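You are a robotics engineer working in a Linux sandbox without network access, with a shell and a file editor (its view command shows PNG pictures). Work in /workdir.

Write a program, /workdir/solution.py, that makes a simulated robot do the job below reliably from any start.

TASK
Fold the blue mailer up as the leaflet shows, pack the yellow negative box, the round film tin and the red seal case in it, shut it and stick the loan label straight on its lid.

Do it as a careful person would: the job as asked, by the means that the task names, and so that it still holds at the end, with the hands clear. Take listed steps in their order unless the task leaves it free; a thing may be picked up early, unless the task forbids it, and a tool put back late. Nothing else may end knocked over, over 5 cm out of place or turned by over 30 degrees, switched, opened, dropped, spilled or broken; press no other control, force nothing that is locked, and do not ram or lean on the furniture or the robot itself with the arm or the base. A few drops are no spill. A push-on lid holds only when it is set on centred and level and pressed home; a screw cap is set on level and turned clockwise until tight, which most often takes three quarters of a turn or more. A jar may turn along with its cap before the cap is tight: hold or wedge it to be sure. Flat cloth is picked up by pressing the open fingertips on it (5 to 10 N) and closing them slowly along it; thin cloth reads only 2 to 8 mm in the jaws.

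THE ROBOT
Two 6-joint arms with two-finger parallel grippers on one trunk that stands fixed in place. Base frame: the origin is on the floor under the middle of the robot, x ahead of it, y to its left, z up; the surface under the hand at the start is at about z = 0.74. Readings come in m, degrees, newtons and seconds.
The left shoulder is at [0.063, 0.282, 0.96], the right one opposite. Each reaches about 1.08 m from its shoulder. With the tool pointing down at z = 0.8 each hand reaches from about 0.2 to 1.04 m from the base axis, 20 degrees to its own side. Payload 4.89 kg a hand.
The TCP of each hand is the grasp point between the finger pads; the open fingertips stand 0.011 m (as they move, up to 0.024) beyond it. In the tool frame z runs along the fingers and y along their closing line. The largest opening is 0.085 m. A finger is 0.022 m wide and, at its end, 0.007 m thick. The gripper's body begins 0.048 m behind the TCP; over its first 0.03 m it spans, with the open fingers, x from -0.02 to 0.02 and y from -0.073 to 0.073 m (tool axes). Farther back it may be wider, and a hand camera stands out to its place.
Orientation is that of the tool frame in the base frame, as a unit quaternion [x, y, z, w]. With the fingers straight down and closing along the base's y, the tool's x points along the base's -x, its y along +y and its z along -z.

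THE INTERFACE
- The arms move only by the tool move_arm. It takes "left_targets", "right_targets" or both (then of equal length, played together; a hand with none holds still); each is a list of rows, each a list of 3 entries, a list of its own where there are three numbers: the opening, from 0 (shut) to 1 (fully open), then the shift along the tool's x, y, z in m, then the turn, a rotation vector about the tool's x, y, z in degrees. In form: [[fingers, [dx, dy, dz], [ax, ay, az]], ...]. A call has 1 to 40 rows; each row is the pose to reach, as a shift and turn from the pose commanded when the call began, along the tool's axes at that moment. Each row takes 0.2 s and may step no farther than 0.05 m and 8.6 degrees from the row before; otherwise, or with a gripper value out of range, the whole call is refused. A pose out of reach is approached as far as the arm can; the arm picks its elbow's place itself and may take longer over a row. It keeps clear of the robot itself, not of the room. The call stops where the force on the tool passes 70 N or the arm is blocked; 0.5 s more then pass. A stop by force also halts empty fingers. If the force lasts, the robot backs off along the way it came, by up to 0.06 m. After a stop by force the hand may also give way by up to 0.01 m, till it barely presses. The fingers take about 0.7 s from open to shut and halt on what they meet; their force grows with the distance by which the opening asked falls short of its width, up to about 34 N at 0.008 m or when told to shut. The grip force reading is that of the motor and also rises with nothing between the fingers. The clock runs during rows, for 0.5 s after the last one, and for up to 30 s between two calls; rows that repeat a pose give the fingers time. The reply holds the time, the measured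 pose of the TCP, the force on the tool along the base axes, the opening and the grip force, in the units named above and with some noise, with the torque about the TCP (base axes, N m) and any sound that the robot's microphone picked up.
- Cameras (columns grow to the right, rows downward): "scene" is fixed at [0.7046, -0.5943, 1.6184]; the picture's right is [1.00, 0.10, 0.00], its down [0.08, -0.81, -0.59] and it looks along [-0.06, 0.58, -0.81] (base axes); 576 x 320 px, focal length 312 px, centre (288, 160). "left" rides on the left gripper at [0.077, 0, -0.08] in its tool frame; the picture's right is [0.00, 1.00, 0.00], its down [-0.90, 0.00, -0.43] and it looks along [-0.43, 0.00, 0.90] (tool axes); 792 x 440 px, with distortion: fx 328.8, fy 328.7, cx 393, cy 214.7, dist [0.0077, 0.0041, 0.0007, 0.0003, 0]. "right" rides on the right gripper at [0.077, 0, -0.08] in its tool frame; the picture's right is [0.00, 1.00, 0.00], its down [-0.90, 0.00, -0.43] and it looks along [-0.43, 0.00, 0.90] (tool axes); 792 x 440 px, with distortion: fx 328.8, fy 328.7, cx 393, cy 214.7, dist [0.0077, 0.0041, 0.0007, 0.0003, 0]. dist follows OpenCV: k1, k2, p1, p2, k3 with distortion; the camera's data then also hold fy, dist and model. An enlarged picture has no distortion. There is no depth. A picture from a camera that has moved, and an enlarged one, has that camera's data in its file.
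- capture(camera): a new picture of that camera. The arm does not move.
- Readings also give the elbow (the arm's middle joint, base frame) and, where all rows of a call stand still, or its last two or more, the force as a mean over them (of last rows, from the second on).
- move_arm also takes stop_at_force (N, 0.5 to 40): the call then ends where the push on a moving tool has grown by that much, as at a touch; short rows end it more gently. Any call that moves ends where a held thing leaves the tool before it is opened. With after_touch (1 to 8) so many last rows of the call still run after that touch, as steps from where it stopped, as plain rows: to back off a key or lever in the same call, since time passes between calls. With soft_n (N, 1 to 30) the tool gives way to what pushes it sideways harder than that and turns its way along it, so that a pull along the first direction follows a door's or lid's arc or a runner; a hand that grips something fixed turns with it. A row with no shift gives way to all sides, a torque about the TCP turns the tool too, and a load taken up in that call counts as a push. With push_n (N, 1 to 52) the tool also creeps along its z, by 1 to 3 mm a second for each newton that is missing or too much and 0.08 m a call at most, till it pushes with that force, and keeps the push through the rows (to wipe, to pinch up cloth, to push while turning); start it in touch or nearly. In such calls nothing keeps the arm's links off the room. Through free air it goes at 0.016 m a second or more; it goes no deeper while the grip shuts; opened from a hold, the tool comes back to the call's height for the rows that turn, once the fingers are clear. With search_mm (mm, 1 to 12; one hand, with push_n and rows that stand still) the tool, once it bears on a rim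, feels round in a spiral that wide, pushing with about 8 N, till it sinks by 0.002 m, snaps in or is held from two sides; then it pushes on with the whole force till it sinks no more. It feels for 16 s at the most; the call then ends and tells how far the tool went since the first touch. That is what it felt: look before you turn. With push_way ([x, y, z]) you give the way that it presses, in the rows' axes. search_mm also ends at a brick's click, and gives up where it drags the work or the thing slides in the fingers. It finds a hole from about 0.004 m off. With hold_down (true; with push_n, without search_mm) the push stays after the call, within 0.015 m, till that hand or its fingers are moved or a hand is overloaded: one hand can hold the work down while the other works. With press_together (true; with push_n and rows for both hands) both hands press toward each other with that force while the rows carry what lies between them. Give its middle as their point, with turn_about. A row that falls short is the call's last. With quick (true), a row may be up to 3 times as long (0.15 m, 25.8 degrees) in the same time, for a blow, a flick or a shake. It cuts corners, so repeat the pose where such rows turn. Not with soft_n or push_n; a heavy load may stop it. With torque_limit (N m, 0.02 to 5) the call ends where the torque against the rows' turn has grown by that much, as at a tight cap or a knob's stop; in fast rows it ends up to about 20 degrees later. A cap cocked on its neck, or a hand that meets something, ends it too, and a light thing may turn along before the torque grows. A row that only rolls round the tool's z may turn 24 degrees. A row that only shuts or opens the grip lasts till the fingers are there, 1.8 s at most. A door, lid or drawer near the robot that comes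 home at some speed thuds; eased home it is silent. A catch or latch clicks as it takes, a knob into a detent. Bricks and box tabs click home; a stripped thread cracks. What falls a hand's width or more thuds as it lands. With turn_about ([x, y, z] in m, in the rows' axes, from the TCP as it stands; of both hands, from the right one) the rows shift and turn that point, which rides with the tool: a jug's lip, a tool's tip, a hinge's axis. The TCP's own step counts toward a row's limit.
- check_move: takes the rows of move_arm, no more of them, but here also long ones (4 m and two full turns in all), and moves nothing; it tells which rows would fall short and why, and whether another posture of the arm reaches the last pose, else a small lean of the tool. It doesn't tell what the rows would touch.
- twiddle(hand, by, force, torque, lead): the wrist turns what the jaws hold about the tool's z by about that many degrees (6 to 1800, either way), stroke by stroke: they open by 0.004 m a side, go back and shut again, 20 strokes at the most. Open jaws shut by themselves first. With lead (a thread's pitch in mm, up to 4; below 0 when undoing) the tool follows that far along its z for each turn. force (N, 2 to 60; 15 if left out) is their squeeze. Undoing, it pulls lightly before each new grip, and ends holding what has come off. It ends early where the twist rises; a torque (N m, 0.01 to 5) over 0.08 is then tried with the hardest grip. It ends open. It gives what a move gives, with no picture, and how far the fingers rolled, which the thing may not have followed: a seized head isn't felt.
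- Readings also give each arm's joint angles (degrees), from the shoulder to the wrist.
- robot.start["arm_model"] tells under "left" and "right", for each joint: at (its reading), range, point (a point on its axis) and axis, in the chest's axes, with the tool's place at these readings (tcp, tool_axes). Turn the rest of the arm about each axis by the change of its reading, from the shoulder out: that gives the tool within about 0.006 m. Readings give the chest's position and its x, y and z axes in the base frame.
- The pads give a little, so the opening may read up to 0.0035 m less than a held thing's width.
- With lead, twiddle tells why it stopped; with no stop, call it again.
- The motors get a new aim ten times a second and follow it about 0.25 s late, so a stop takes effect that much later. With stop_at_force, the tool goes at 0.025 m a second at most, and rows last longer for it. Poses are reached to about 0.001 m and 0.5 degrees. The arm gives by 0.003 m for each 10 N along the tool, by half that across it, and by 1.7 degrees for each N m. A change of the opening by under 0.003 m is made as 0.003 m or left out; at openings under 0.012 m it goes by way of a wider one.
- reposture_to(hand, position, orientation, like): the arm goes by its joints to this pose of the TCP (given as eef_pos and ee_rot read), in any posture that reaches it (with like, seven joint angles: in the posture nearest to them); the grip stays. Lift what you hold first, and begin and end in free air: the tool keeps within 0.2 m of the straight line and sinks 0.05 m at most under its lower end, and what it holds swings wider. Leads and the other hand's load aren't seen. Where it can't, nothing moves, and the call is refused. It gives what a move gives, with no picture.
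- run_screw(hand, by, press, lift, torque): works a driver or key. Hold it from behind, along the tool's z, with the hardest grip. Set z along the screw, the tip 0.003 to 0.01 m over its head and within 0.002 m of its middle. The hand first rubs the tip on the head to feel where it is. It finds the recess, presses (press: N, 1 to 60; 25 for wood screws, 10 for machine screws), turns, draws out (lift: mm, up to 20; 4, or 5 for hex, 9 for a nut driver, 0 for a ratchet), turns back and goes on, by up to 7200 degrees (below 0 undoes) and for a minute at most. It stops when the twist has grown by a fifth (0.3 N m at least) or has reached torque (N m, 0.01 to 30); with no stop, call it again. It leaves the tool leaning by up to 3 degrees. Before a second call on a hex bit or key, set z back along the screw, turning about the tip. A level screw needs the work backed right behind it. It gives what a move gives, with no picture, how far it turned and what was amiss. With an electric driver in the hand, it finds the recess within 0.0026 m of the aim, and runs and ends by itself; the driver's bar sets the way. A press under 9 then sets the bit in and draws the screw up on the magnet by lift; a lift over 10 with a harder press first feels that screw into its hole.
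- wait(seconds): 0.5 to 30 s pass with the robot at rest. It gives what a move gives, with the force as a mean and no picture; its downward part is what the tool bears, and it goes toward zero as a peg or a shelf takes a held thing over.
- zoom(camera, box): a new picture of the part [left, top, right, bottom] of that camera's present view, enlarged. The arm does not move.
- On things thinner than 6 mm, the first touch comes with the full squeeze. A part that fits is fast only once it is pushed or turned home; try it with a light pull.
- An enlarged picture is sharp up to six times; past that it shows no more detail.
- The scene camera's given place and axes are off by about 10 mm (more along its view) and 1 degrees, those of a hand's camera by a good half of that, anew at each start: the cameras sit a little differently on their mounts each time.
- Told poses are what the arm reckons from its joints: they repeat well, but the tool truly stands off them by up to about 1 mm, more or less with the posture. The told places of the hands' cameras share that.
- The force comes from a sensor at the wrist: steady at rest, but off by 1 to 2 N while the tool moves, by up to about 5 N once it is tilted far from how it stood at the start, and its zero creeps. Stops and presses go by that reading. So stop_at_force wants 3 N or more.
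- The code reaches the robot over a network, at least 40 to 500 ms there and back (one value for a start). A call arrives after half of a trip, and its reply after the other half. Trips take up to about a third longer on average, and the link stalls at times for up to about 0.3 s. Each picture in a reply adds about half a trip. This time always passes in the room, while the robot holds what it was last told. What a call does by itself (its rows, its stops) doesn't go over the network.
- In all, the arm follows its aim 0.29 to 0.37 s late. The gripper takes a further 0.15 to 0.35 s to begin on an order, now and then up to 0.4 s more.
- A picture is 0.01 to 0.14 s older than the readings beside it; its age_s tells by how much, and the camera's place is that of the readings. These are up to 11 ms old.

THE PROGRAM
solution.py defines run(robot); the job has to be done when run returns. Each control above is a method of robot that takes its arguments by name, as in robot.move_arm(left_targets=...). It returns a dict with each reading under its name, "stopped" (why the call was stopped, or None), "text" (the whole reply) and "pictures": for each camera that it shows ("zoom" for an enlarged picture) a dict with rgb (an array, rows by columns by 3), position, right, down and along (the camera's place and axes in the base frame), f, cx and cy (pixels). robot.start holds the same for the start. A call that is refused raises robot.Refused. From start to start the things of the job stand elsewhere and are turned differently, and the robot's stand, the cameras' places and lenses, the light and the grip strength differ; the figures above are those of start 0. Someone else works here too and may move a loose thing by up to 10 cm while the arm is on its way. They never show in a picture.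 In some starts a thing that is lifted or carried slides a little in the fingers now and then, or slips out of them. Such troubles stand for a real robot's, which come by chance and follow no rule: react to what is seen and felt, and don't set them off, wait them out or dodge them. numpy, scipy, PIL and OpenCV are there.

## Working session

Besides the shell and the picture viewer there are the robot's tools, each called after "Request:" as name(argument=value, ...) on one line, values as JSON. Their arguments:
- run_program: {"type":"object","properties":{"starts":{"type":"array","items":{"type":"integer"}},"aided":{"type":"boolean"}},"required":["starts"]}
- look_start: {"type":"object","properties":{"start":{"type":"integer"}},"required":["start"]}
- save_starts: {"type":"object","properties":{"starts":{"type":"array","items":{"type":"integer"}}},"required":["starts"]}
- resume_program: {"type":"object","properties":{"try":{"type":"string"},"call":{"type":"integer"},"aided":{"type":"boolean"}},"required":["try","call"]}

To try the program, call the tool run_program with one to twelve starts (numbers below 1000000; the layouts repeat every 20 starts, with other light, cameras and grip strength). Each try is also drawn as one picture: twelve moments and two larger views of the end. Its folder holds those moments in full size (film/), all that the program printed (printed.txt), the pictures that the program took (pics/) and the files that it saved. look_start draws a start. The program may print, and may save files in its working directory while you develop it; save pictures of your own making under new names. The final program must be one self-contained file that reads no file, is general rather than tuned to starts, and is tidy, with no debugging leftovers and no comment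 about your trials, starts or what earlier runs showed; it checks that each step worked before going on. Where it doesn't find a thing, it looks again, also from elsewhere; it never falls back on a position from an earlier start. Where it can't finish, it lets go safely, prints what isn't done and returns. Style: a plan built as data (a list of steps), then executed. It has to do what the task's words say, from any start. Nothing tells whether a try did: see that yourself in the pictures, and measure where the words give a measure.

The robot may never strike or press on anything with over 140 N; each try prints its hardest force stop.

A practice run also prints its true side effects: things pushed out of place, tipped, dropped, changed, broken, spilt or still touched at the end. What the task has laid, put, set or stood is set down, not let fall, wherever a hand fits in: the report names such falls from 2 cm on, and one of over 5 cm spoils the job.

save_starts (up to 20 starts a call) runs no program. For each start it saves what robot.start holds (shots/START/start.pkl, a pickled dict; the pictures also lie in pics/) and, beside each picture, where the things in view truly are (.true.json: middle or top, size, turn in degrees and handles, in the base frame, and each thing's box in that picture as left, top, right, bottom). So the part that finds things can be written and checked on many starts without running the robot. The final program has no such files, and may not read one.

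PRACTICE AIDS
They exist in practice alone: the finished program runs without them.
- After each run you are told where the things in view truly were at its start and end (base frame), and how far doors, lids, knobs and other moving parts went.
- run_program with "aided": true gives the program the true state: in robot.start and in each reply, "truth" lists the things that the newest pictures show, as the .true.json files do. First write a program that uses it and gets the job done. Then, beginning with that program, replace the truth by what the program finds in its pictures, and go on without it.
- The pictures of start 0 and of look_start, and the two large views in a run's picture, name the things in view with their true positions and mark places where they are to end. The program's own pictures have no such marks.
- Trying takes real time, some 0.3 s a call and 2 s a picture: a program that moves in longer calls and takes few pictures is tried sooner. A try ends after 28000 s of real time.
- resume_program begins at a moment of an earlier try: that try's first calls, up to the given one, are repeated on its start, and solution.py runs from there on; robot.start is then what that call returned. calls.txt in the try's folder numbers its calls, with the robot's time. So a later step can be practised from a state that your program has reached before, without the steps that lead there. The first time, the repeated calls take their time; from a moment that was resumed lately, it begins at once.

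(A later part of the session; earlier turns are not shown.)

```bash
cd /workdir; cat src/1_geometry.py src/2_rig.py
```

```text
"""Folds the blue mailer, packs three things in it, shuts it and sticks the loan label on its lid.

Lengths are in mm, angles in degrees, forces in N. The mailer's frame has its origin on the table under the middle of
its floor, X toward the lid, Y to the left and Z up. A pose is that of a hand's TCP, with the opening of its fingers.
"""
import math
import re
from collections import namedtuple
from functools import partial

import cv2
import numpy as np
from scipy.optimize import least_squares
from scipy.spatial.transform import Rotation

# ---------------------------------------------------------------------------------------------------------- geometry

HANDS = ('left', 'right')
TABLE = 740.
FULL_OPENING = 85.
UP = np.array([0., 0., 1.])
DOWN = np.diag([-1., 1., -1.])

Pose = namedtuple('Pose', 'p R g')


class Hitch(Exception):
    """Something did not go as planned; the step may be tried again after a new look."""


def vec(*parts):
    return np.array(parts, float)


def cos(angle):
    return math.cos(math.radians(angle))


def sin(angle):
    return math.sin(math.radians(angle))


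def wrap(angle, period=360):
    return (angle + period / 2) % period - period / 2


def turn_y(angle):
    return np.array([[cos(angle), 0, sin(angle)], [0, 1, 0], [-sin(angle), 0, cos(angle)]])


def turn_z(angle):
    return np.array([[cos(angle), -sin(angle), 0], [sin(angle), cos(angle), 0], [0, 0, 1]])


def lean(toward, by, camera=180):
    """The tool pointing down with its camera on the bearing `camera`, then tipped `by` to the bearing `toward`."""
    return turn_z(toward) @ turn_y(by) @ turn_z(camera - 180 - toward) @ DOWN


def tip_length(g):
    return float(np.interp(g, [0, .25, .5, .75, 1], [23.6, 23.6, 22, 17.6, 10.6]))


def tip_corners(g, sides=(-1, 1)):
    """The corners of the fingertips along the tool's axes, from the point midway between the tips."""
    return np.array([(x, side * (FULL_OPENING / 2 * g + y), z)
                     for x in (-11, 11) for side in sides for y, z in ((0, 0), (4.5, 0), (10, -6))])


def tip_at(point, R, g=0., across=0.):
    """The pose that brings the point between the fingertips, or one `across` along the closing line, to `point`."""
    return Pose(vec(*point) - R @ vec(0, across, tip_length(g)), R, g)


def pad_at(point, R, g, way):
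    """The pose that brings the tip of the pad that lies toward `way` to `point`."""
    return tip_at(point, R, g, np.sign(R[:, 1] @ way) * FULL_OPENING / 2 * g)


def against(point, R, normal=UP, g=0.):
    """The pose in which the fingertips just touch, at `point`, a surface with that normal."""
    return tip_at(vec(*point) + normal * (tip_corners(g) @ R.T @ -normal).max(), R, g)


def one_against(point, R, normal, g, way):
    """Like `against`, for the one finger that lies toward `way`."""
    side = np.sign(R[:, 1] @ way)
    across = side * (FULL_OPENING / 2 * g + 2.25)
    corners = tip_corners(g, [side]) - vec(0, across, 0)
    return tip_at(point + normal * (corners @ R.T @ -normal).max(), R, g, across)


def shifted(pose, by, g=None):
    return Pose(pose.p + by, pose.R, pose.g if g is None else g)


def looking(point, distance, camera=180, slant=0):
    """The pose in which a hand's camera looks at `point` from the bearing `camera`, `slant` off the vertical."""
    R = turn_z(camera - 180) @ DOWN @ turn_y(25.5 - slant)
    return Pose(vec(*point) - R @ (distance * vec(-.43, 0, .903) + vec(77, 0, -80)), R, 1.)


class Frame:
    """A level frame in the room. With `mirror` its Y runs to the right, so that poses serve for either side."""

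    def __init__(self, x, y, yaw, z=TABLE, mirror=False):
        self.origin, self.yaw, self.mirror = vec(x, y, z), yaw, mirror
        self.flip = np.diag([1., -1. if mirror else 1., 1.])
        self.R = turn_z(yaw) @ self.flip

    def __call__(self, item):
        """A point, points, a pose or a list of poses, from this frame into the robot's."""
        if isinstance(item, Pose):
            return Pose(self(item.p), self.R @ item.R @ self.flip, item.g)
        if isinstance(item, list):
            return [self(part) for part in item]
        return self.origin + np.asarray(item) @ self.R.T

    def local(self, item):
        if isinstance(item, Pose):
            return Pose(self.local(item.p), self.R.T @ item.R @ self.flip, item.g)
        return (np.asarray(item) - self.origin) @ self.R


class Prism:
    """A convex outline drawn out from z = 0 to `height`. `bare(a, b)` tells sides that lack the faces' colour."""

    def __init__(self, outline, height, bare=lambda a, b: False):
        start = np.array(outline, float)
        if cv2.contourArea(np.float32(start), oriented=True) < 0:
            start = start[::-1]
        end = np.roll(start, -1, 0)
        lengths = np.linalg.norm(end - start, axis=1)
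        along = np.c_[(end - start) / lengths[:, None], 0 * lengths]
        self.sides = len(start)
        self.corners = np.array([(*point, z) for z in (0, height) for point in start])
        self.normals = np.vstack([np.cross(along, UP), -UP, UP])
        self.offsets = np.r_[(self.normals[:-2, :2] * start).sum(1), 0, height]
        self.coloured = np.array([not bare(a, b) for a, b in zip(start, end)] + [True, True])
        marks = [((*(a + (b - a) * (k + .5) / count), z), way)
                 for a, b, way, count in zip(start, end, along, np.ceil(lengths / 6).astype(int))
                 for k in range(count) for z in (0, height)]
        self.marks, self.tangents = (np.array(part) for part in zip(*marks))


def rectangle(length, width):
    return [(x * length / 2, y * width / 2) for x, y in ((-1, -1), (1, -1), (1, 1), (-1, 1))]


# -------------------------------------------------------------------------------------------------------- the mailer

BOARD = 3.
RIM = 66.
FLOOR = rectangle(123, 217)
Panel = namedtuple('Panel', 'parent hinge outward outline')


def blank():
    """The panels of the flat mailer; each hangs by a crease on its parent. L and R name those of the two sides."""
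    def both(half):
        return half + [(x, -y) for x, y in half[::-1]]

    panels = {
        'floor': Panel(None, None, None, both([(-61.5, 108.3), (61.5, 108.3)])),
        'front': Panel('floor', (-61.5, 0), (-1, 0), both([(-124.3, 104.7), (-61.5, 104.7)])),
        'back': Panel('floor', (61.5, 0), (1, 0), both([(61.5, 104.7), (124.5, 104.7)])),
        'lid': Panel('back', (124.5, 0), (1, 0), both([(124.5, 97.3), (244, 97.3)])),
        'flap': Panel('lid', (244, 0), (1, 0), both([(244, 92.5), (282, 92.5), (295, 86), (300, 73)]))}
    ear = [(66, 104.7), (66, 159.5), (69, 162.4), (106.5, 162.4), (119.7, 138), (122.4, 104.7)]
    for side, sign in (('L', 1), ('R', -1)):
        for name, parent, outline in (
                ('front ear', 'front', [(-x, y) for x, y in ear]),
                ('back ear', 'back', ear),
                ('outer', 'floor', [(-62.5, 108.3), (-62.5, 171.4), (62.5, 171.4), (62.5, 108.3)]),
                ('top', side + 'outer', [(-58.7, 171.4), (-58.7, 178), (58.7, 178), (58.7, 171.4)]),
                ('inner', side + 'top', [(-58.4, 178), (-55.8, 239.8), (55.8, 239.8), (58.4, 178)]),
                ('wing', 'lid', [(127, 97.3), (129, 109), (139, 123.5), (157, 139), (178, 151), (218, 151), (237, 97.3)])):
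            panels[side + name] = Panel(parent, (0, sign * outline[0][1]), (0, sign), [(x, sign * y) for x, y in outline])
    return panels


PANELS = blank()


def panel_prism(name):
    creases = [panel for other, panel in PANELS.items() if panel.parent and name in (other, panel.parent)]

    def cut(a, b):
        return not any(max(abs((end - crease.hinge) @ crease.outward) for end in (a, b)) < .1 for crease in creases)
    return Prism(PANELS[name].outline, BOARD, cut)


PRISMS = {name: panel_prism(name) for name in PANELS}


def folded(bends, R=np.eye(3), t=np.zeros(3)):
    """Where each panel lies, as (R, t), when the creases are bent by the given angles and the floor lies at (R, t)."""
    places = {'floor': (R, t)}
    for name, (parent, hinge, outward, _) in PANELS.items():
        if parent:
            base, shift = places[parent]
            angle, out, pivot = bends.get(name, 0), vec(*outward, 0), vec(*hinge, BOARD / 2)
            swing = np.outer(UP, out) - np.outer(out, UP)
            turn = np.eye(3) + sin(angle) * swing + (1 - cos(angle)) * swing @ swing
            places[name] = base @ turn, base @ (pivot - turn @ pivot) + shift
    return places


def spot(name, point, bends):
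    """Where a point of the flat blank is once it is folded, and the normal of that panel's outer face."""
    R, t = folded(bends)[name]
    return R @ vec(*point) + t, -R[:, 2]


def pushing(name, x, y, R, bends):
    """The pose in which the shut fingers touch a panel's outer face."""
    point, normal = spot(name, (x, y, 0), bends)
    return against(point, R, normal)


# -------------------------------------------------------------------------------------------------------------- arms

class Rig:
    """Both arms. It keeps each hand's aim, so that paths can be given as poses in the robot's frame."""

    GIVE = 2.3  # N for each mm that an arm gives

    def __init__(self, robot):
        self.robot, self.reply, self.clicked = robot, robot.start, False
        self.aim = {hand: self.measured(hand, min(1., self.width(hand) / FULL_OPENING)) for hand in HANDS}

    def measured(self, hand, g=None):
        return Pose(1000 * vec(*self.reply[hand + '_eef_pos']), Rotation.from_quat(self.reply[hand + '_ee_rot']).as_matrix(),
                    self.aim[hand].g if g is None else g)

    def width(self, hand):
        return 1000 * self.reply[hand + '_width']

    def grip(self, hand):
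        return self.reply[hand + '_grasp_force']

    def force(self, hand):
        return vec(*self.reply[hand + '_wrist_force'])

    def rows(self, paths, step):
        """Cuts paths that are played together into rows no longer than `step`; a shorter path waits at its end."""
        rows = {hand: [self.aim[hand]] for hand in paths}
        for k in range(max(map(len, paths.values()))):
            legs = {hand: (rows[hand][-1], path[min(k, len(path) - 1)]) for hand, path in paths.items()}
            spins = {hand: Rotation.from_matrix(a.R.T @ b.R).as_rotvec() for hand, (a, b) in legs.items()}
            count = max(math.ceil(max(np.linalg.norm(b.p - a.p) / step, np.degrees(np.linalg.norm(spins[hand])) / 7.5, .1)
                                  - 1e-6) for hand, (a, b) in legs.items())
            for hand, (a, b) in legs.items():
                rows[hand] += [Pose(a.p + (b.p - a.p) * t, a.R @ Rotation.from_rotvec(spins[hand] * t).as_matrix(), b.g)
                               for t in np.arange(1, count + 1) / count]
        return {hand: poses[1:] for hand, poses in rows.items()}

    def targets(self, hand, poses):
        origin, axes, _ = self.aim[hand]
        return [[float(g), (axes.T @ (p - origin) / 1000).tolist(), Rotation.from_matrix(axes.T @ R).as_rotvec(True).tolist()]
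                for p, R, g in poses]

    def reaches(self, hand, poses):
        return 'fall short' not in self.robot.check_move(**{hand + '_targets': self.targets(hand, poses)})['text']

    def play(self, paths, step=40, settle=0, carrying=False, **options):
        """Moves along the paths; gives None, or why the move was cut short."""
        rows = self.rows({hand: path if isinstance(path, list) else [path] for hand, path in paths.items()}, step)
        rows = {hand: poses + poses[-1:] * settle for hand, poses in rows.items()}
        while any(rows.values()):
            count = 1
            while count < min(40, *map(len, rows.values())) and all(
                    np.trace(self.aim[hand].R.T @ poses[count].R) > -.85 for hand, poses in rows.items()):
                count += 1
            self.reply = self.robot.move_arm(
                **{hand + '_targets': self.targets(hand, poses[:count]) for hand, poses in rows.items()}, **options)
            text = self.reply['text']
            self.clicked |= 'click' in text
            why = self.reply['stopped'] or next((line for line in text.splitlines() if 'out of reach' in line), None)
            for hand, poses in rows.items():
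                self.aim[hand] = self.measured(hand, poses[count - 1].g) if why or 'push_n' in options else poses[count - 1]
            if why and (carrying or 'left the tool' not in why):
                return why
            if why:
                row = int(re.search(r'row (\d+)', why).group(1))
                rows = self.rows({hand: poses[row - 1:] for hand, poses in rows.items()}, step)
            else:
                rows = {hand: poses[count:] for hand, poses in rows.items()}
        return None

    def go(self, paths, limit=None, **how):
        """Moves along the paths, and never pushes harder than `limit`."""
        why = self.play(paths, **how, **({'stop_at_force': limit} if limit else {}))
        if why:
            raise Hitch(why)

    def glide(self, paths, **how):
        """A move that ends in free air, where the hands stand at their aims."""
        self.go(paths, settle=1, **how)
        for hand in paths:
            self.aim[hand] = self.measured(hand)

    def unwind(self, hand, pose):
        """Goes to a pose by the joints, in a posture like that of the start."""
        self.reply = self.robot.reposture_to(hand=hand, position=(pose.p / 1000).tolist(), like=self.robot.start[hand + '_joint angles'],
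                                             orientation=Rotation.from_matrix(pose.R).as_quat().tolist())
        self.aim[hand] = self.measured(hand)

    def feel(self, hand, way, step=2, force=4, **how):
        """Moves by `way` at most, till the hand touches something; gives its pose there."""
        why = self.play({hand: shifted(self.aim[hand], way)}, step, stop_at_force=force, **how)
        if not why or 'as much as was asked' not in why:
            raise Hitch(why or 'felt nothing where something should be')
        return self.aim[hand]

    def bear(self, hand, force):
        """Presses down with that force, and keeps it up until the hand is moved."""
        pose = self.aim[hand]
        self.go({hand: pose}, settle=7, push_n=force, push_way=(pose.R.T @ -UP).tolist(), hold_down=True)
        self.aim[hand] = shifted(self.aim[hand], -UP * force / self.GIVE)

    def rise(self, hand, height, step=12, **how):
        self.glide({hand: shifted(self.aim[hand], height * UP)}, step=step, **how)

    def fingers(self, hand, g, **how):
        self.go({hand: self.aim[hand]._replace(g=g)}, settle=3, **how)


class Work:
    """Work at the mailer. Its poses are written for the right hand, with the left one helping; side 'L' mirrors them."""

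    def __init__(self, job, side='R'):
        self.job, self.rig, self.side = job, job.rig, side
        self.hand, self.helper = HANDS if side == 'L' else HANDS[::-1]
        self.frame, self.way_out = job.mailer.frame(mirror=side == 'L'), None

    def bend(self, name):
        bends = self.job.mailer.bends
        return bends[name] if name in bends else bends[self.side + name]

    def paths(self, path, helper):
        return {hand: self.frame(way) for hand, way in ((self.hand, path), (self.helper, helper)) if way is not None}

    def go(self, path=None, helper=None, **how):
        self.rig.go(self.paths(path, helper), **how)

    def glide(self, path=None, helper=None, **how):
        self.rig.glide(self.paths(path, helper), **how)

    def feel(self, way, **how):
        return self.frame.local(self.rig.feel(self.hand, self.frame.R @ way, **how))

    def hold(self, pose, force=30, approach=(-25, 25, 90)):
        """The helper comes down on the mailer at `pose` and holds it there."""
        self.way_out = [shifted(pose, 12 * UP), shifted(pose, vec(*approach))]
        self.glide(helper=self.way_out[1])
        self.job.confirm(self.helper)
        self.glide(helper=[shifted(pose, vec(*approach) * 20 / approach[2]), shifted(pose, 6 * UP)], step=20)
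        self.rig.feel(self.helper, -18 * UP)
        self.rig.bear(self.helper, force)

    def dwell(self, seconds):
        """A crease that is held bent for a while springs back less."""
        if seconds:
            self.job.robot.wait(seconds=seconds)

    def release(self):
        self.glide(helper=self.way_out, step=15)
```

```bash
cd /workdir; cat src/3_sight.py
```

```text
# ------------------------------------------------------------------------------------------------------------- sight

class View:
    """A hand camera's picture, freed of distortion. `clear` leaves out the fingers, unless what they hold is wanted."""

    def __init__(self, hand, picture, opening, mount, holding=False):
        self.hand = hand
        self.focal = vec(picture['f'], picture.get('fy', picture['f']))
        self.centre = vec(picture['cx'], picture['cy']) - .5
        lens = np.array([[self.focal[0], 0, self.centre[0]], [0, self.focal[1], self.centre[1]], [0, 0, 1]])
        rows, columns = picture['rgb'].shape[:2]
        u, v = cv2.initUndistortRectifyMap(lens, vec(*picture.get('dist', [0] * 5)), None, lens, (columns, rows), cv2.CV_32F)
        self.rgb = cv2.remap(np.float32(picture['rgb']), u, v, cv2.INTER_LINEAR, borderMode=cv2.BORDER_REPLICATE)
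        self.told = 1000 * vec(*picture['position']), np.array([picture[k] for k in ('right', 'down', 'along')], float)
        self.remount(mount)
        x, y = np.meshgrid(abs(np.arange(columns) - self.centre[0]), np.arange(rows) - self.centre[1])
        x, y = x / self.focal[0], y / self.focal[1] - .12
        self.clear = (y < 0) | (x > .47 + 1.4 * y) | ((x < .25 * opening - .03) & (y < .48)) | holding
        self.clear &= (u > 3) & (u < columns - 4) & (v > 3) & (v < rows - 4)

    def remount(self, mount):
        """Corrects the told place of the camera by a shift and a turn along its own axes."""
        position, axes = self.told
        self.position = position + mount[:3] @ axes
        self.axes = Rotation.from_rotvec(np.radians(mount[3:])).as_matrix() @ axes

    def project(self, points):
        local = (points - self.position) @ self.axes.T
        return self.centre + self.focal * local[..., :2] / np.maximum(local[..., 2:], 20)

    def rays(self, pixels):
        return np.c_[(pixels - self.centre) / self.focal, np.ones(len(pixels))] @ self.axes


def sample(image, pixels):
    pixels = np.float32(pixels)
    return cv2.remap(np.float32(image), pixels[..., 0], pixels[..., 1], cv2.INTER_LINEAR)


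def first_met(view, pixels, solids):
    """For each pixel: whether it should show the colour of the solids, and the depth of what it shows."""
    rays = view.rays(pixels)
    depth, coloured = np.full(len(rays), np.inf), np.zeros(len(rays), bool)
    for prism, R, t in solids:
        slope = rays @ R @ prism.normals.T
        crossing = (prism.offsets - prism.normals @ ((view.position - t) @ R)) / np.where(slope == 0, 1e-9, slope)
        entry = np.where(slope < 0, crossing, -np.inf)
        near = entry.max(1)
        met = (near > 0) & (near < np.where(slope < 0, np.inf, crossing).min(1)) & (near < depth)
        depth[met], coloured[met] = near[met], prism.coloured[entry[met].argmax(1)]
    return coloured, depth


Edges = namedtuple('Edges', 'solid marks normals found expected')


def find_edges(view, colour, solids, reach):
    """Finds, within `reach` pixels, the visible borders of the solids' colour, which is where `colour` is above 0."""
    solid = np.concatenate([[k] * len(prism.marks) for k, (prism, _, _) in enumerate(solids)])
    marks = np.vstack([prism.marks for prism, _, _ in solids])
    points = np.vstack([prism.marks @ R.T + t for prism, R, t in solids])
    pixels = view.project(points)
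    along = view.project(points + np.vstack([prism.tangents @ R.T for prism, R, _ in solids])) - pixels
    along /= np.linalg.norm(along, axis=1, keepdims=True) + 1e-9
    normals = along[:, ::-1] * [1, -1]
    shown, depth = first_met(view, np.vstack([pixels + k * normals for k in (-1.2, -.1, .1, 1.2)]), solids)
    shown, depth = shown.reshape(4, -1), depth.reshape(4, -1)[1:3].min(0)
    border = (shown[0] == shown[1]) & (shown[1] != shown[2]) & (shown[2] == shown[3])
    border &= abs(depth - (points - view.position) @ view.axes[2]) < 2
    border &= sample(view.clear, pixels[None])[0] > .99
    normals[shown[2]] *= -1
    solid, marks, pixels, along, normals = (part[border] for part in (solid, marks, pixels, along, normals))
    if not border.any():
        return Edges(solid, marks, normals, pixels, 0)
    steps = np.arange(-reach - 2, reach + 2.1, .5)
    line = pixels[:, None] + steps[:, None] * normals[:, None]
    profile = sum(sample(colour, line + k * along[:, None]) for k in (-1.3, 0, 1.3)) / 3
    drop = profile[:, 2:-6] - profile[:, 6:-2]
    inside, outside = profile[:, :-8], np.minimum(profile[:, 6:-2], profile[:, 8:])
    worth = drop * (inside > 3) * (outside < .4 * inside) * (1 - .5 * (steps[4:-4] / reach) ** 2)
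    rows, best = np.arange(len(pixels)), worth.argmax(1).clip(1, drop.shape[1] - 2)
    before, peak, after = (drop[rows, best + k] for k in (-1, 0, 1))
    offset = steps[4:-4][best] + .5 * ((before - after) / np.minimum(2 * (before - 2 * peak + after), -1e-6)).clip(-1, 1)
    good = worth[rows, best] > 6
    return Edges(solid[good], marks[good], normals[good], (pixels + offset[:, None] * normals)[good], len(pixels))


def fit_edges(views, colours, model, values, spreads, reaches=(8, 4, 2.5, 2.5)):
    """Adjusts `values` so that the solids `model(values)` meet the colour's borders in the views.

    Gives the values and the share of the expected border that was met.
    """
    first = values = vec(*values)
    for reach in reaches:
        edges = [find_edges(view, colour, model(values), reach) for view, colour in zip(views, colours)]

        def misses(trial):
            _, R, t = zip(*model(trial))
            R, t = np.array(R), np.array(t)
            return np.concatenate([
                ((view.project(np.einsum('nij,nj->ni', R[e.solid], e.marks) + t[e.solid]) - e.found) * e.normals).sum(1)
                for view, e in zip(views, edges)])

        def cost(trial):
            miss = misses(trial) / (reach / 4)
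            return np.r_[np.sign(miss) * np.sqrt(np.log1p(miss ** 2)) * reach / 4, (trial - first) / spreads]
        values = least_squares(cost, values, max_nfev=12, ftol=1e-3).x
    return values, (abs(misses(values)) < 1.2).sum() / max(1, sum(e.expected for e in edges))


def drawn(view, solids):
    """The picture, 1 for their colour and 0 for the rest, that the solids should give."""
    image = np.zeros(view.clear.shape, np.float32)
    placed = [(prism, prism.corners @ R.T + t, (view.position - t) @ R) for prism, R, t in solids]
    for prism, corners, eye in sorted(placed, key=lambda entry: entry[1][:, 2].mean()):
        pixels, n = np.int32(view.project(corners) * 8), prism.sides
        for k in np.flatnonzero(prism.normals @ eye > prism.offsets)[::-1]:
            face = pixels[[k, (k + 1) % n, (k + 1) % n + n, k + n]] if k < n else pixels[(k - n) * n:][:n]
            cv2.fillConvexPoly(image, face, float(prism.coloured[k]), shift=3)
    return image


def match(views, evidence, shapes, around, radius, yaws, cell):
    """Where on the level of `around` a pattern best fits; gives (x, y, yaw) and a score of 1 at most.

    `evidence(view)` runs from -1 to 1. `shapes` are convex outlines, each with the evidence it asks for, one over the other.
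    """
    half = int(max(np.linalg.norm(outline, axis=1).max() for outline, _ in shapes) / cell) + 1
    ticks = np.arange(-(radius // cell) - half, radius // cell + half + 1) * cell
    x, y = np.meshgrid(around[0] + ticks, around[1] + ticks, indexing='ij')
    level = np.dstack([x, y, 0 * x + around[2]])
    seen = sum(sample(evidence(view) * view.clear, view.project(level)) for view in views)
    count = sum(sample(view.clear, view.project(level)) for view in views)
    seen, count = seen / np.maximum(count, 1), np.minimum(count, 1)
    best = None, 0
    for yaw in yaws:
        pattern = np.zeros((2 * half + 1,) * 2, np.float32)
        for outline, weight in shapes:
            corners = (np.array(outline) @ turn_z(yaw)[:2, :2].T)[:, ::-1] / cell + half
            cv2.fillConvexPoly(pattern, np.int32(corners * 8), weight, shift=3)
        pattern /= abs(pattern).sum()
        scores = cv2.matchTemplate(seen, pattern, cv2.TM_CCORR)
        scores /= np.maximum(cv2.matchTemplate(count, abs(pattern), cv2.TM_CCORR), .6) ** .7
        row, column = np.unravel_index(scores.argmax(), scores.shape)
        if scores[row, column] > best[1]:
            best = vec(x[row + half, 0], y[0, column + half], yaw), scores[row, column]
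    return best


# ------------------------------------------------------------------------------------------------- seeing the mailer

GOOD_FIT = .6


def blue(view):
    return view.rgb[..., 2] - 1.25 * view.rgb[..., 0]


def blue_evidence(view):
    """1 where the picture shows the mailer's blue, -1 where it shows anything else, its cut edges included."""
    smooth = cv2.GaussianBlur(view.rgb, (0, 0), .6)
    hue = (smooth[..., 2] - smooth[..., 0]) / (np.minimum(smooth.sum(-1), 260) + 10)
    level = np.maximum(cv2.dilate(hue, np.ones((7, 7))), .27)
    return np.clip((hue / level - .525) / .175, -1, 1)


class Mailer:
    """Where the mailer stands and how far its creases are bent."""

    PLACE = ('x', 'y', 'yaw')

    def __init__(self, place, bends):
        self.place, self.bends = vec(*place), dict(bends)
        self.bends.update({side + part: 90. for side in 'LR' if self.rolled(side) for part in ('top', 'inner')})

    def __getitem__(self, key):
        return self.bends[key] if key in self.bends else self.place[self.PLACE.index(key)]

    def changed(self, changes):
        return Mailer([changes.get(key, self[key]) for key in self.PLACE],
                      {name: changes.get(name, bend) for name, bend in self.bends.items()})

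    def frame(self, mirror=False):
        return Frame(*self.place, mirror=mirror)

    def rolled(self, side):
        """An outer wall only stays upright when the inner one is rolled over the ears."""
        return self[side + 'outer'] > 82

    def showing(self):
        """The panels that aren't shut away under others."""
        return [name for name in PANELS if not ('ear' in name and self.rolled(name[0]))
                and not ('wing' in name and self['lid'] > 80)]

    def solids(self, names=None):
        frame = self.frame()
        places = folded(self.bends, frame.R, frame.origin)
        return [(PRISMS[name], *places[name]) for name in names or self.showing()]


def find_blank(views):
    shapes = [(panel.outline, 1.) for panel in PANELS.values()]
    place, score = match(views, blue_evidence, shapes, (620, 0, TABLE), 400, range(-180, 180, 3), 5)
    return Mailer(place, {name: 0. for name in PANELS if name != 'floor'}) if score > .5 else None


def calibrate(views, mailer):
    """Fits both cameras' mounts together with the flat mailer's place; gives the mailer, the mounts and the fit."""
    def mounts(values):
        return {'left': values[3:9], 'right': values[9:15]}

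    def model(values):
        for view in views:
            view.remount(mounts(values)[view.hand])
        return Mailer(values[:3], mailer.bends).solids()
    spreads = vec(50, 50, 20, *[4, 4, 8, .6, .6, .6] * 2)
    values, fit = fit_edges(views, [blue(view) for view in views], model, np.r_[mailer.place, np.zeros(12)], spreads,
                            (20, 12, 8, 4, 2.5, 2.5))
    return Mailer(values[:3], mailer.bends), mounts(values), fit


def track(views, before, expected):
    """The mailer as the views show it, after a step that should have brought about `expected`; and the fit."""
    colours = [blue(view) for view in views]
    weights = [blue_evidence(view) * view.clear for view in views]

    def cover(mailer):
        solids = mailer.solids()
        return sum(float(np.vdot(drawn(view, solids), weight)) for view, weight in zip(views, weights))

    def scan(mailer, ways, amounts):
        """The best of the changes along `ways`; of equal ones, the smallest."""
        options = [(mailer.changed({key: mailer[key] + way * amount for key, way in ways.items()}), amount)
                   for amount in amounts]
        return max(options, key=lambda option: cover(option[0]) - .5 * abs(option[1]))[0]

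    def polish(mailer):
        names = mailer.showing()
        keys = [*Mailer.PLACE, *names[1:]]
        spreads = vec(*(10 if key in Mailer.PLACE or key in expected else 3 for key in keys))
        values, fit = fit_edges(views, colours, lambda trial: mailer.changed(dict(zip(keys, trial))).solids(names),
                                [mailer[key] for key in keys], spreads, (6, 3, 2.5))
        return mailer.changed(dict(zip(keys, values))), fit

    def bend(mailer, names, stride):
        """Scans those creases, each alone and against the next one on, over their whole range or only nearby."""
        for name in [name for name in PANELS if name in names]:
            whole = np.r_[0, np.arange(-60, 125, 6) - mailer[name]]
            mailer = scan(mailer, {name: 1}, whole if stride == 6 else stride * np.arange(-4, 5))
            for child, panel in PANELS.items():
                if child in names and panel.parent == name and panel.outward == PANELS[name].outward:
                    mailer = scan(mailer, {name: 1, child: -1}, stride * np.arange(-4, 5))
        return mailer

    def settle(mailer, strides, loose):
        for stride in strides:
            for key in Mailer.PLACE:
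                mailer = scan(mailer, {key: .5 if key == 'yaw' else 1}, stride * np.arange(-3, 4))
        return polish(bend(bend(mailer, loose, 6), {*loose, 'back', 'lid', 'flap'}, 1.5))

    def best(*results):
        return max(results, key=lambda result: result[1] * max(cover(result[0]), 1))

    starts = [before.changed(expected), before] if expected else [before]
    mailer, fit = best(*(settle(start, (4, 2), expected) for start in starts))
    if fit < .82:
        mailer, fit = best((mailer, fit), settle(mailer, (2,), {'back', 'lid', 'flap', *expected}), settle(starts[0], (4, 2), ()))
    if fit < GOOD_FIT:
        mailer, fit = best((mailer, fit), *(settle(start, (30, 20, 12, 8, 4, 2), expected) for start in starts))
    return mailer, fit


# ----------------------------------------------------------------------------------------------- seeing other things

def channels(view):
    return np.moveaxis(view.rgb, -1, 0)


def yellow(view):
    r, g, b = channels(view)
    return np.minimum(r, g) - 1.6 * b - 8


def red(view):
    r, g, b = channels(view)
    return r - 1.5 * np.maximum(g, b) - 5


def green(view):
    r, g, b = channels(view)
    return g - 1.08 * np.maximum(r, b) - 1


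def silver(view):
    return np.minimum(view.rgb.min(-1) - .76 * view.rgb.max(-1), .3 * (view.rgb.max(-1) - 70))


def bright(view):
    white = view.rgb[..., 2]
    return white - .7 * np.maximum(cv2.dilate(cv2.blur(white, (3, 3)), np.ones((25, 25))), 70)


def paper(view):
    r, g, b = channels(view)
    return np.minimum(np.minimum(b - .76 * r, r - .76 * b), .5 * bright(view))


def circle(diameter):
    return [(diameter / 2 * cos(angle), diameter / 2 * sin(angle)) for angle in range(0, 360, 15)]


def plate(length, width, ring):
    """The pattern of a rectangle of one colour on a ground of another."""
    return [(rectangle(length + 2 * ring, width + 2 * ring), -1.), (rectangle(length, width), 1.)]


def labelled(length, width, sticker):
    """The pattern of a coloured thing with a white sticker."""
    return [(rectangle(length + 8, width + 8), -.5), (rectangle(length, width), 1.), (sticker, -.9)]


# A thing is found by the pattern of its colour, and then placed exactly by the outline of its bright part.
Look = namedtuple('Look', 'colour shapes bright_part yaws')
HALF_TURN = range(-90, 90, 5)
YELLOW_BOX = Look(yellow, labelled(105, 48, rectangle(80, 30)), rectangle(80, 29.5), HALF_TURN)
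RED_CASE = Look(red, labelled(70, 46, rectangle(54, 28)), rectangle(54, 28.5), HALF_TURN)
TIN = Look(silver, [(circle(74), -1.), (circle(56), 1.)], circle(56), [0])
TIN_STICKER = Look(paper, plate(36.5, 18.5, 8), rectangle(36.5, 18.5), HALF_TURN)
FELT = Look(green, plate(130, 228, 15) + [(rectangle(90, 228), .15)], None, HALF_TURN)
LABEL = Look(paper, plate(92, 114, 16), rectangle(92, 114), HALF_TURN)
FEEDER_TOP = TABLE + 75


def locate(views, look, around, radius):
    """A thing whose top is level with `around`, as a frame on the middle of that top; None if it isn't there."""
    def evidence(view):
        return np.tanh(look.colour(view) / (.02 * view.rgb.sum(-1) + 2))
    place, score = match(views, evidence, look.shapes, around, radius, look.yaws, 2)
    if score < .45:
        return None
    if look.bright_part:
        prism = Prism(look.bright_part, .1)
        place, _ = fit_edges(views, [bright(view) for view in views],
                             lambda trial: [(prism, turn_z(trial[2]), vec(*trial[:2], around[2]))], place, vec(5, 5, 5))
    return Frame(*place, around[2])


def locate_label(views, around, radius):
    """The label on its feeder; its X runs from its free edge toward the feeder's dark top."""
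    label = locate(views, LABEL, around, radius)
    if label:
        patch = np.dstack(np.meshgrid(np.arange(54, 86, 4), np.arange(-40, 41, 8), [0]))

        def warmth(yaw):
            pixels = views[0].project(Frame(*label.origin[:2], yaw, around[2])(patch))
            return np.median(sample(views[0].rgb[..., 0] - views[0].rgb[..., 2], pixels))
        label = Frame(*label.origin[:2], wrap(min(label.yaw, label.yaw + 180, key=warmth)), around[2])
    return label
```

```bash
cd /workdir; cat src/4_job.py src/6_plan.py
```

```text
# ------------------------------------------------------------------------------------------- what is known of the job

PARKED = looking((-20, 0, 60), 440, 270, 38)
LOOKOUTS = ((640, 330), (760, 300), (500, 330), (640, 480), (640, 80))


class Job:
    """The arms, the cameras and all that they have found."""

    def __init__(self, robot):
        self.robot, self.rig = robot, Rig(robot)
        self.mounts = {hand: np.zeros(6) for hand in HANDS}
        self.mailer = self.tray = self.feeder = self.thing = self.depth = None
        self.views, self.finished, self.tries, self.doubted = [], set(), 0, False

    def view(self, hand, holding=False):
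        picture = self.robot.capture(camera=hand)['pictures'][hand]
        return View(hand, picture, self.rig.width(hand) / FULL_OPENING, self.mounts[hand], holding)

    def park(self):
        """Both hands go up beside the mailer, from where their cameras see all of it."""
        x, y, yaw = self.mailer.place
        poses = {hand: Frame(x, y, np.clip(yaw, -15, 15), mirror=hand == 'left')(PARKED) for hand in HANDS}
        try:
            self.rig.glide(poses)
        except Hitch:
            self.retreat()
            for hand, pose in poses.items():
                self.rig.unwind(hand, pose)
            self.rig.glide(poses)

    def look(self, expected):
        """Finds the mailer anew, after a step that should have left its place and creases as in `expected`."""
        for _ in range(2):
            self.park()
            self.views = [self.view(hand) for hand in HANDS]
            before = self.mailer
            self.mailer, fit = track(self.views, before, expected)
            if fit >= GOOD_FIT and np.linalg.norm(self.mailer.place - before.place) < 150:
                return
        raise Hitch('the mailer is not to be made out')

    def in_place(self, hand):
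        """Whether that hand's camera shows the mailer where it was last seen."""
        view = self.view(hand)
        seen = ((blue_evidence(view) > .5) & (blue(view) > 18) & view.clear)[::8, ::8]
        _, depth = first_met(view, 8. * np.argwhere(np.ones_like(seen))[:, ::-1], self.mailer.solids())
        expected = cv2.dilate(np.uint8(depth < np.inf).reshape(seen.shape), np.ones((5, 5))) > 0
        return (seen & ~expected).sum() < .04 * seen.sum() + 25

    def confirm(self, hand):
        """A glance just before a hand comes down. The full look that follows a doubt settles it."""
        self.doubted = not self.doubted and not self.in_place(hand)
        if self.doubted:
            raise Hitch('the mailer has been moved')

    def search(self, hand, finder, height, last=None):
        """Looks for a thing where it was last seen and then all over that hand's side, and then from straight above."""
        sign = 1 if hand == 'left' else -1
        spots = [(x, sign * y) for x, y in LOOKOUTS]
        for x, y in ([last.origin[:2]] if last else []) + spots:
            found = Frame(x, y, 0, height)
            for distance, radius in ((430, 260), (330, 60)):
                self.rig.glide({hand: looking(found.origin, distance, 180 - 50 * sign, 8)})
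                found = finder([self.view(hand)], found.origin, radius)
                if not found:
                    break
            else:
                return found
        raise Hitch('a thing is not to be found')

    def obstacles(self):
        """What stands beside the mailer, as (frame, middle, half size, height)."""
        found = (self.tray, (0, 0), (76, 126), 24), (self.feeder, (24, 0), (70, 60), 76), (self.thing, (0, 0), (35, 25), 24)
        return [obstacle for obstacle in found if obstacle[0]]

    def retreat(self):
        """Lets go of the mailer and lifts the hands clear."""
        for hand in HANDS:
            if self.rig.width(hand) > 1.5 and self.rig.grip(hand) > 5:
                self.rig.play({hand: self.rig.aim[hand]._replace(g=min(1., self.rig.width(hand) / FULL_OPENING + .2))}, settle=4)
        for hand in sorted(HANDS, key=lambda hand: -self.rig.aim[hand].p[2]) * 2:
            pose = self.rig.measured(hand)
            if pose.p[2] < TABLE + 250:
                back = shifted(pose, -25 * pose.R[:, 2])
                self.rig.play({hand: [back, shifted(back, (TABLE + 275 - back.p[2]) * UP)]}, step=15)


def survey(job):
    """Finds the flat mailer, the tray and the label, and checks the cameras' mounts against the mailer's outline.

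    Where they stand also tells over what range of x the table is sure to be there and free.
    """
    job.mounts = {hand: np.zeros(6) for hand in HANDS}
    x = (640, 520, 760)[job.tries % 3]
    job.rig.glide({'left': looking((x, 210, TABLE), 500, 180, 5), 'right': looking((x, -210, TABLE), 500, 180, 5)})
    views = [job.view(hand) for hand in HANDS]
    job.mailer = find_blank(views)
    if not job.mailer:
        raise Hitch('the mailer is not to be found')
    job.park()
    mailer, mounts, fit = calibrate(views + [job.view(hand) for hand in HANDS], job.mailer)
    if fit < .7:
        job.mailer = None
        raise Hitch('the pictures of the mailer disagree')
    job.mailer, job.mounts = mailer, mounts
    job.tray = job.search('left', lambda views, *where: locate(views, FELT, *where), TABLE + 5)
    job.feeder = job.search('right', locate_label, FEEDER_TOP)
    standing = (mailer.frame(), FLOOR), (job.tray, rectangle(150, 250))
    job.depth = (min(frame(vec(*corner, 0))[0] for frame, corners in standing for corner in corners),
                 mailer.frame()(low_points(mailer))[:, 0].max())
    job.finished.add('survey')


# ------------------------------------------------------------------------------------------------------- making room

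# What a step needs: the points that the hands sweep, the greatest X that they work at, and the least and greatest x.
Room = namedtuple('Room', 'swept farthest xs')
ARM_BASES = np.array([(60, 420), (60, -420)])
REACH = 880
ON_FLOOR = against((-8, 55, BOARD), lean(90, 20, 90))
HOLDERS = [(x, y, 60) for x in (-32, 16) for y in (-195, 195)]  # the cameras of hands that bear on the mailer


def low_points(mailer):
    """The mailer's outline, once as low as the tray and once as low as the feeder."""
    places = folded(mailer.bends)
    points = np.vstack([np.vstack([PRISMS[name].corners, PRISMS[name].marks]) @ R.T + t for name, (R, t) in places.items()])
    points = points[np.argsort(-np.hypot(points[:, 0], points[:, 1]))]
    layers = [points[points[:, 2] < height] for height in (32, 84)]
    return np.unique(np.vstack([layer[np.unique(np.degrees(np.arctan2(layer[:, 1], layer[:, 0])) // 3, return_index=True)[1]]
                                for layer in layers]), axis=0)


def set_out(places, points):
    """The x and y in the room of points of the mailer's frame, for each of many places of the mailer."""
    places, points = np.float32(places), np.float32(points)
    turn = np.radians(places[:, 2:])
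    return (places[:, :1] + np.cos(turn) * points[:, 0] - np.sin(turn) * points[:, 1],
            places[:, 1:2] + np.sin(turn) * points[:, 0] + np.cos(turn) * points[:, 1])


def clearance(job, places, points):
    least = np.full(len(places), 100.)
    for frame, middle, half, height in job.obstacles():
        seen = np.c_[frame.local(np.c_[places[:, :2], 0 * least])[:, :2] - middle, places[:, 2] - frame.yaw]
        along, across = (abs(part) - size for part, size in zip(set_out(seen, points[points[:, 2] < height + 8]), half))
        least = np.minimum(least, np.maximum(np.maximum(along, across), .707 * (along + across)).min(1, initial=100))
    return least


def lacks(job, places, room):
    """By how much the mailer at these places misses each thing that a step needs; below 0 it has that much to spare."""
    points = np.vstack([low_points(job.mailer), HOLDERS, np.reshape(room.swept, (-1, 3))])
    x, y = set_out(places, [*FLOOR, (room.farthest, 50), (room.farthest, -50)])
    reach = np.hypot(x[:, 4:] - ARM_BASES[:, 0], y[:, 4:] - ARM_BASES[:, 1]).min(1)
    return np.array([3 - clearance(job, places, points), job.depth[0] - 20 - x[:, :4].min(1), x[:, 4] - job.depth[1] + 20,
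                     reach - REACH + 8 * job.tries, room.xs[0] - places[:, 0], places[:, 0] - room.xs[1], 4 * (abs(places[:, 2]) - 15)])


def best_place(job, rooms):
    """A place that the mailer can be dragged straight to, which suits the first of `rooms` and if possible the later ones."""
    now = job.mailer.place
    grid = np.meshgrid(np.arange(*rooms[0].xs, 8.) + 5, np.arange(-220, 240, 5.), np.arange(-12, 13, 4.))
    places = np.stack(grid, -1).reshape(-1, 3)
    lack = lacks(job, places, rooms[0])
    cost = (20 * (lack + 4).clip(0) + 3 * (lack + 14).clip(0)).sum(0)
    cost += abs(places[:, 2]) + .05 * abs(places[:, 0] - 580) + .03 * np.linalg.norm(places - now, axis=1)
    order = np.argsort(cost)[:2000]
    places, cost = places[order], cost[order]
    for room in rooms[1:]:
        cost += np.minimum((lacks(job, places, room) + 6).clip(0).sum(0), 25)
    points = np.vstack([low_points(job.mailer), HOLDERS])
    free = min(clearance(job, now[None], points)[0], 5)
    for share in np.linspace(.1, 1, 10):
        cost += 30 * (free - clearance(job, now + share * (places - now), points)).clip(0)
    return places[cost.argmin()]


def dragging(mailer, side):
    """Where a finger bears to drag the mailer: far out, or it would not turn it. The pose is that of the left side."""
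    if 8 < mailer[side + 'outer'] and not mailer.rolled(side):
        return ON_FLOOR
    return tip_at((-8, 105, RIM) if mailer.rolled(side) else (-8, 145, BOARD), lean(90, 0, 90))


def drag(job, goal):
    """Slides the mailer over the table under two fingers; they go a little farther, since they creep on the card."""
    rig, start = job.rig, job.mailer.place
    goal = start + 1.08 * (goal - start)
    poses = {hand: dragging(job.mailer, side) for hand, side in zip(HANDS, 'LR')}

    def both(places, *offsets):
        return {hand: [Frame(*place, mirror=hand == 'right')(shifted(pose, vec(*offset))) for place in places for offset in offsets]
                for hand, pose in poses.items()}
    rig.glide(both([start], (-25, 15, 90)))
    job.confirm('left')
    rig.glide(both([start], (-5, 3, 20), (0, 0, 6)), step=20)
    for hand, pose in poses.items():
        poses[hand] = shifted(pose, (rig.feel(hand, -14 * UP).p[2] - TABLE - pose.p[2]) * UP)
    rig.go(both([start], (0, 0, -4)), settle=1)
    rig.go(both(np.linspace(start, goal, 9)[1:], (0, 0, -4)), step=10, settle=1)
    rig.glide(both([goal], (0, 0, 12), (-25, 15, 90)), step=20)


def make_room(job, rooms):
    last = np.inf
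    for _ in range(4):
        place = job.mailer.place
        if lacks(job, place[None], rooms[0]).max() <= 0 or np.linalg.norm(place - last) < 3:
            return
        goal, last = best_place(job, rooms), place
        if np.linalg.norm(goal - place) < 5:
            return
        drag(job, goal)
        job.look(dict(zip(Mailer.PLACE, goal)))


# -------------------------------------------------------------------------------------------------------------- plan

def ground(side, *areas):
    """Points that fill areas beside the mailer, each given as (least x, greatest x, reach, height)."""
    return [(x, y if side == 'L' else -y, z) for low, high, reach, z in areas
            for x in np.linspace(low, high, 2 + (high - low) // 45) for y in range(reach, 130, -20)]


def ear_room(side):
    return Room(ground(side, (-110, 10, 232, 60), (10, 170, 266, 45), (-110, 160, 172, 0)), 150, (500, 700))


def roll_room(side):
    return Room(ground(side, (-16, 16, 266, 0), (-22, 22, 308, 75)), 150, (500, 700))


WALL_ROOM = Room([], 242, (500, 700))
PACK_ROOM = Room(ground('L', (-20, 130, 195, 0)), 150, (500, 700))
FRONT_ROOM = Room([], 150, (500, 700))
LABEL_ROOM = Room([], 70, (570, 700))


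def bent(ease, **least):
    """Whether creases are bent that far at least; after each further try, `ease` less will do."""
    return lambda job: all(job.mailer[name] >= angle - ease * max(0, job.tries - 1) for name, angle in least.items())


def squared(job):
    slack = 1.5 * max(0, job.tries - 1)
    return all(UPRIGHT - slack < job.mailer[name] < 90.5 + slack for name in SQUARE) and job.mailer['lid'] > -8 - slack


def locked(side, job):
    return side + 'tabs' in job.finished and job.mailer.rolled(side)


def stowed(item, job):
    """A thing that has slipped into the mailer is taken up and set down anew, unless the fingers can't get at it."""
    return packed(job, item) is not None and (item.name in job.finished or job.tries > 2)


def slid(item, job):
    """Where a thing can't be slid aside, there is height enough to set the next one on it."""
    place = packed(job, item)
    return place is None or (place[1] - item.end) * np.sign(item.end) > -4 or job.tries > 2


def label_straight(job):
    error = label_on_lid(job, job.views)
    return error is not None and abs(error[2]) < 5 and abs(error[0]) < 13 and abs(error[1]) < 22


# A step is tried till it is done; `expected` is how it should leave the creases.
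Step = namedtuple('Step', 'name do done room expected')
PLAN = [
    Step('find the mailer, the tray and the label', survey, lambda job: 'survey' in job.finished, None, {}),
    Step('fold the back wall up', fold_back, bent(4, back=82), WALL_ROOM,
         {'back': 79, 'lid': -13, 'flap': 25, 'Lback ear': -25, 'Rback ear': -25}),
    Step('fold the front wall up', fold_front, bent(4, front=84), FRONT_ROOM, {'front': 85, 'Lfront ear': -30, 'Rfront ear': -30}),
    *(Step(f'fold the {name} ears in', partial(fold_ears, side), bent(2, **{side + 'front ear': EAR_IN, side + 'back ear': EAR_IN}),
           ear_room(side), {'front': 80, 'back': 75, side + 'front ear': 88, side + 'back ear': 86})
      for name, side in (('right', 'R'), ('left', 'L'))),
    Step('stand the front and back walls upright', square_walls, squared, WALL_ROOM, {'front': 88, 'back': 88, 'lid': 0}),
    *(Step(f'roll the {name} wall in', partial(roll_side, side), partial(locked, side), roll_room(side),
           {'front': 88, 'back': 88, side + 'outer': 90, side + 'top': 90, side + 'inner': 90})
      for name, side in (('left', 'L'), ('right', 'R'))),
    *(step for item in ITEMS for step in (
        Step(f'pack the {item.name}', partial(pack, item), partial(stowed, item), PACK_ROOM, {}),
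        Step(f'slide the {item.name} to its end', partial(slide, item), partial(slid, item), None, {}))[:2 if item.end else 1]),
    *(Step(f'fold the {name} wing in', partial(fold_wing, side), bent(2, **{side + 'wing': 83}), None, {side + 'wing': 90, 'lid': 0})
      for name, side in (('right', 'R'), ('left', 'L'))),
    Step('fold the flap in', fold_flap, bent(3, flap=54), None, {'back': 90, 'lid': 0, 'flap': 63}),
    Step('shut the lid', shut_lid, bent(0, lid=86), None, {'lid': 91, 'flap': 89}),
    Step('lay the label on the lid', lay_label, lambda job: label_on_lid(job, job.views) is not None, LABEL_ROOM, {}),
    Step('press the label on', press_label, lambda job: 'pressed' in job.finished and label_straight(job), None, {}),
]
TRIES = 5


def carry_out(job, step, later):
    """Tries a step till a look shows that it is done; gives whether it is."""
    job.tries = 0
    while not step.done(job):
        if job.tries == TRIES:
            return False
        try:
            if step.room:
                make_room(job, [step.room] + [other.room for other in later if other.room][:3])
            step.do(job)
        except (Hitch, job.robot.Refused) as hitch:
            print(f'Hitch in "{step.name}": {hitch}')
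            job.retreat()
        if job.mailer:
            job.look(step.expected)
        job.tries += 1
    return True


def run(robot):
    job = Job(robot)
    for k, step in enumerate(PLAN):
        try:
            done = carry_out(job, step, PLAN[k + 1:])
        except Exception as trouble:
            print(f'Gave up: {trouble!r}')
            job.retreat()
            done = False
        if not done:
            print('Not done: ' + '; '.join(step.name for step in PLAN[k:]))
            return
    print('All done.')
```

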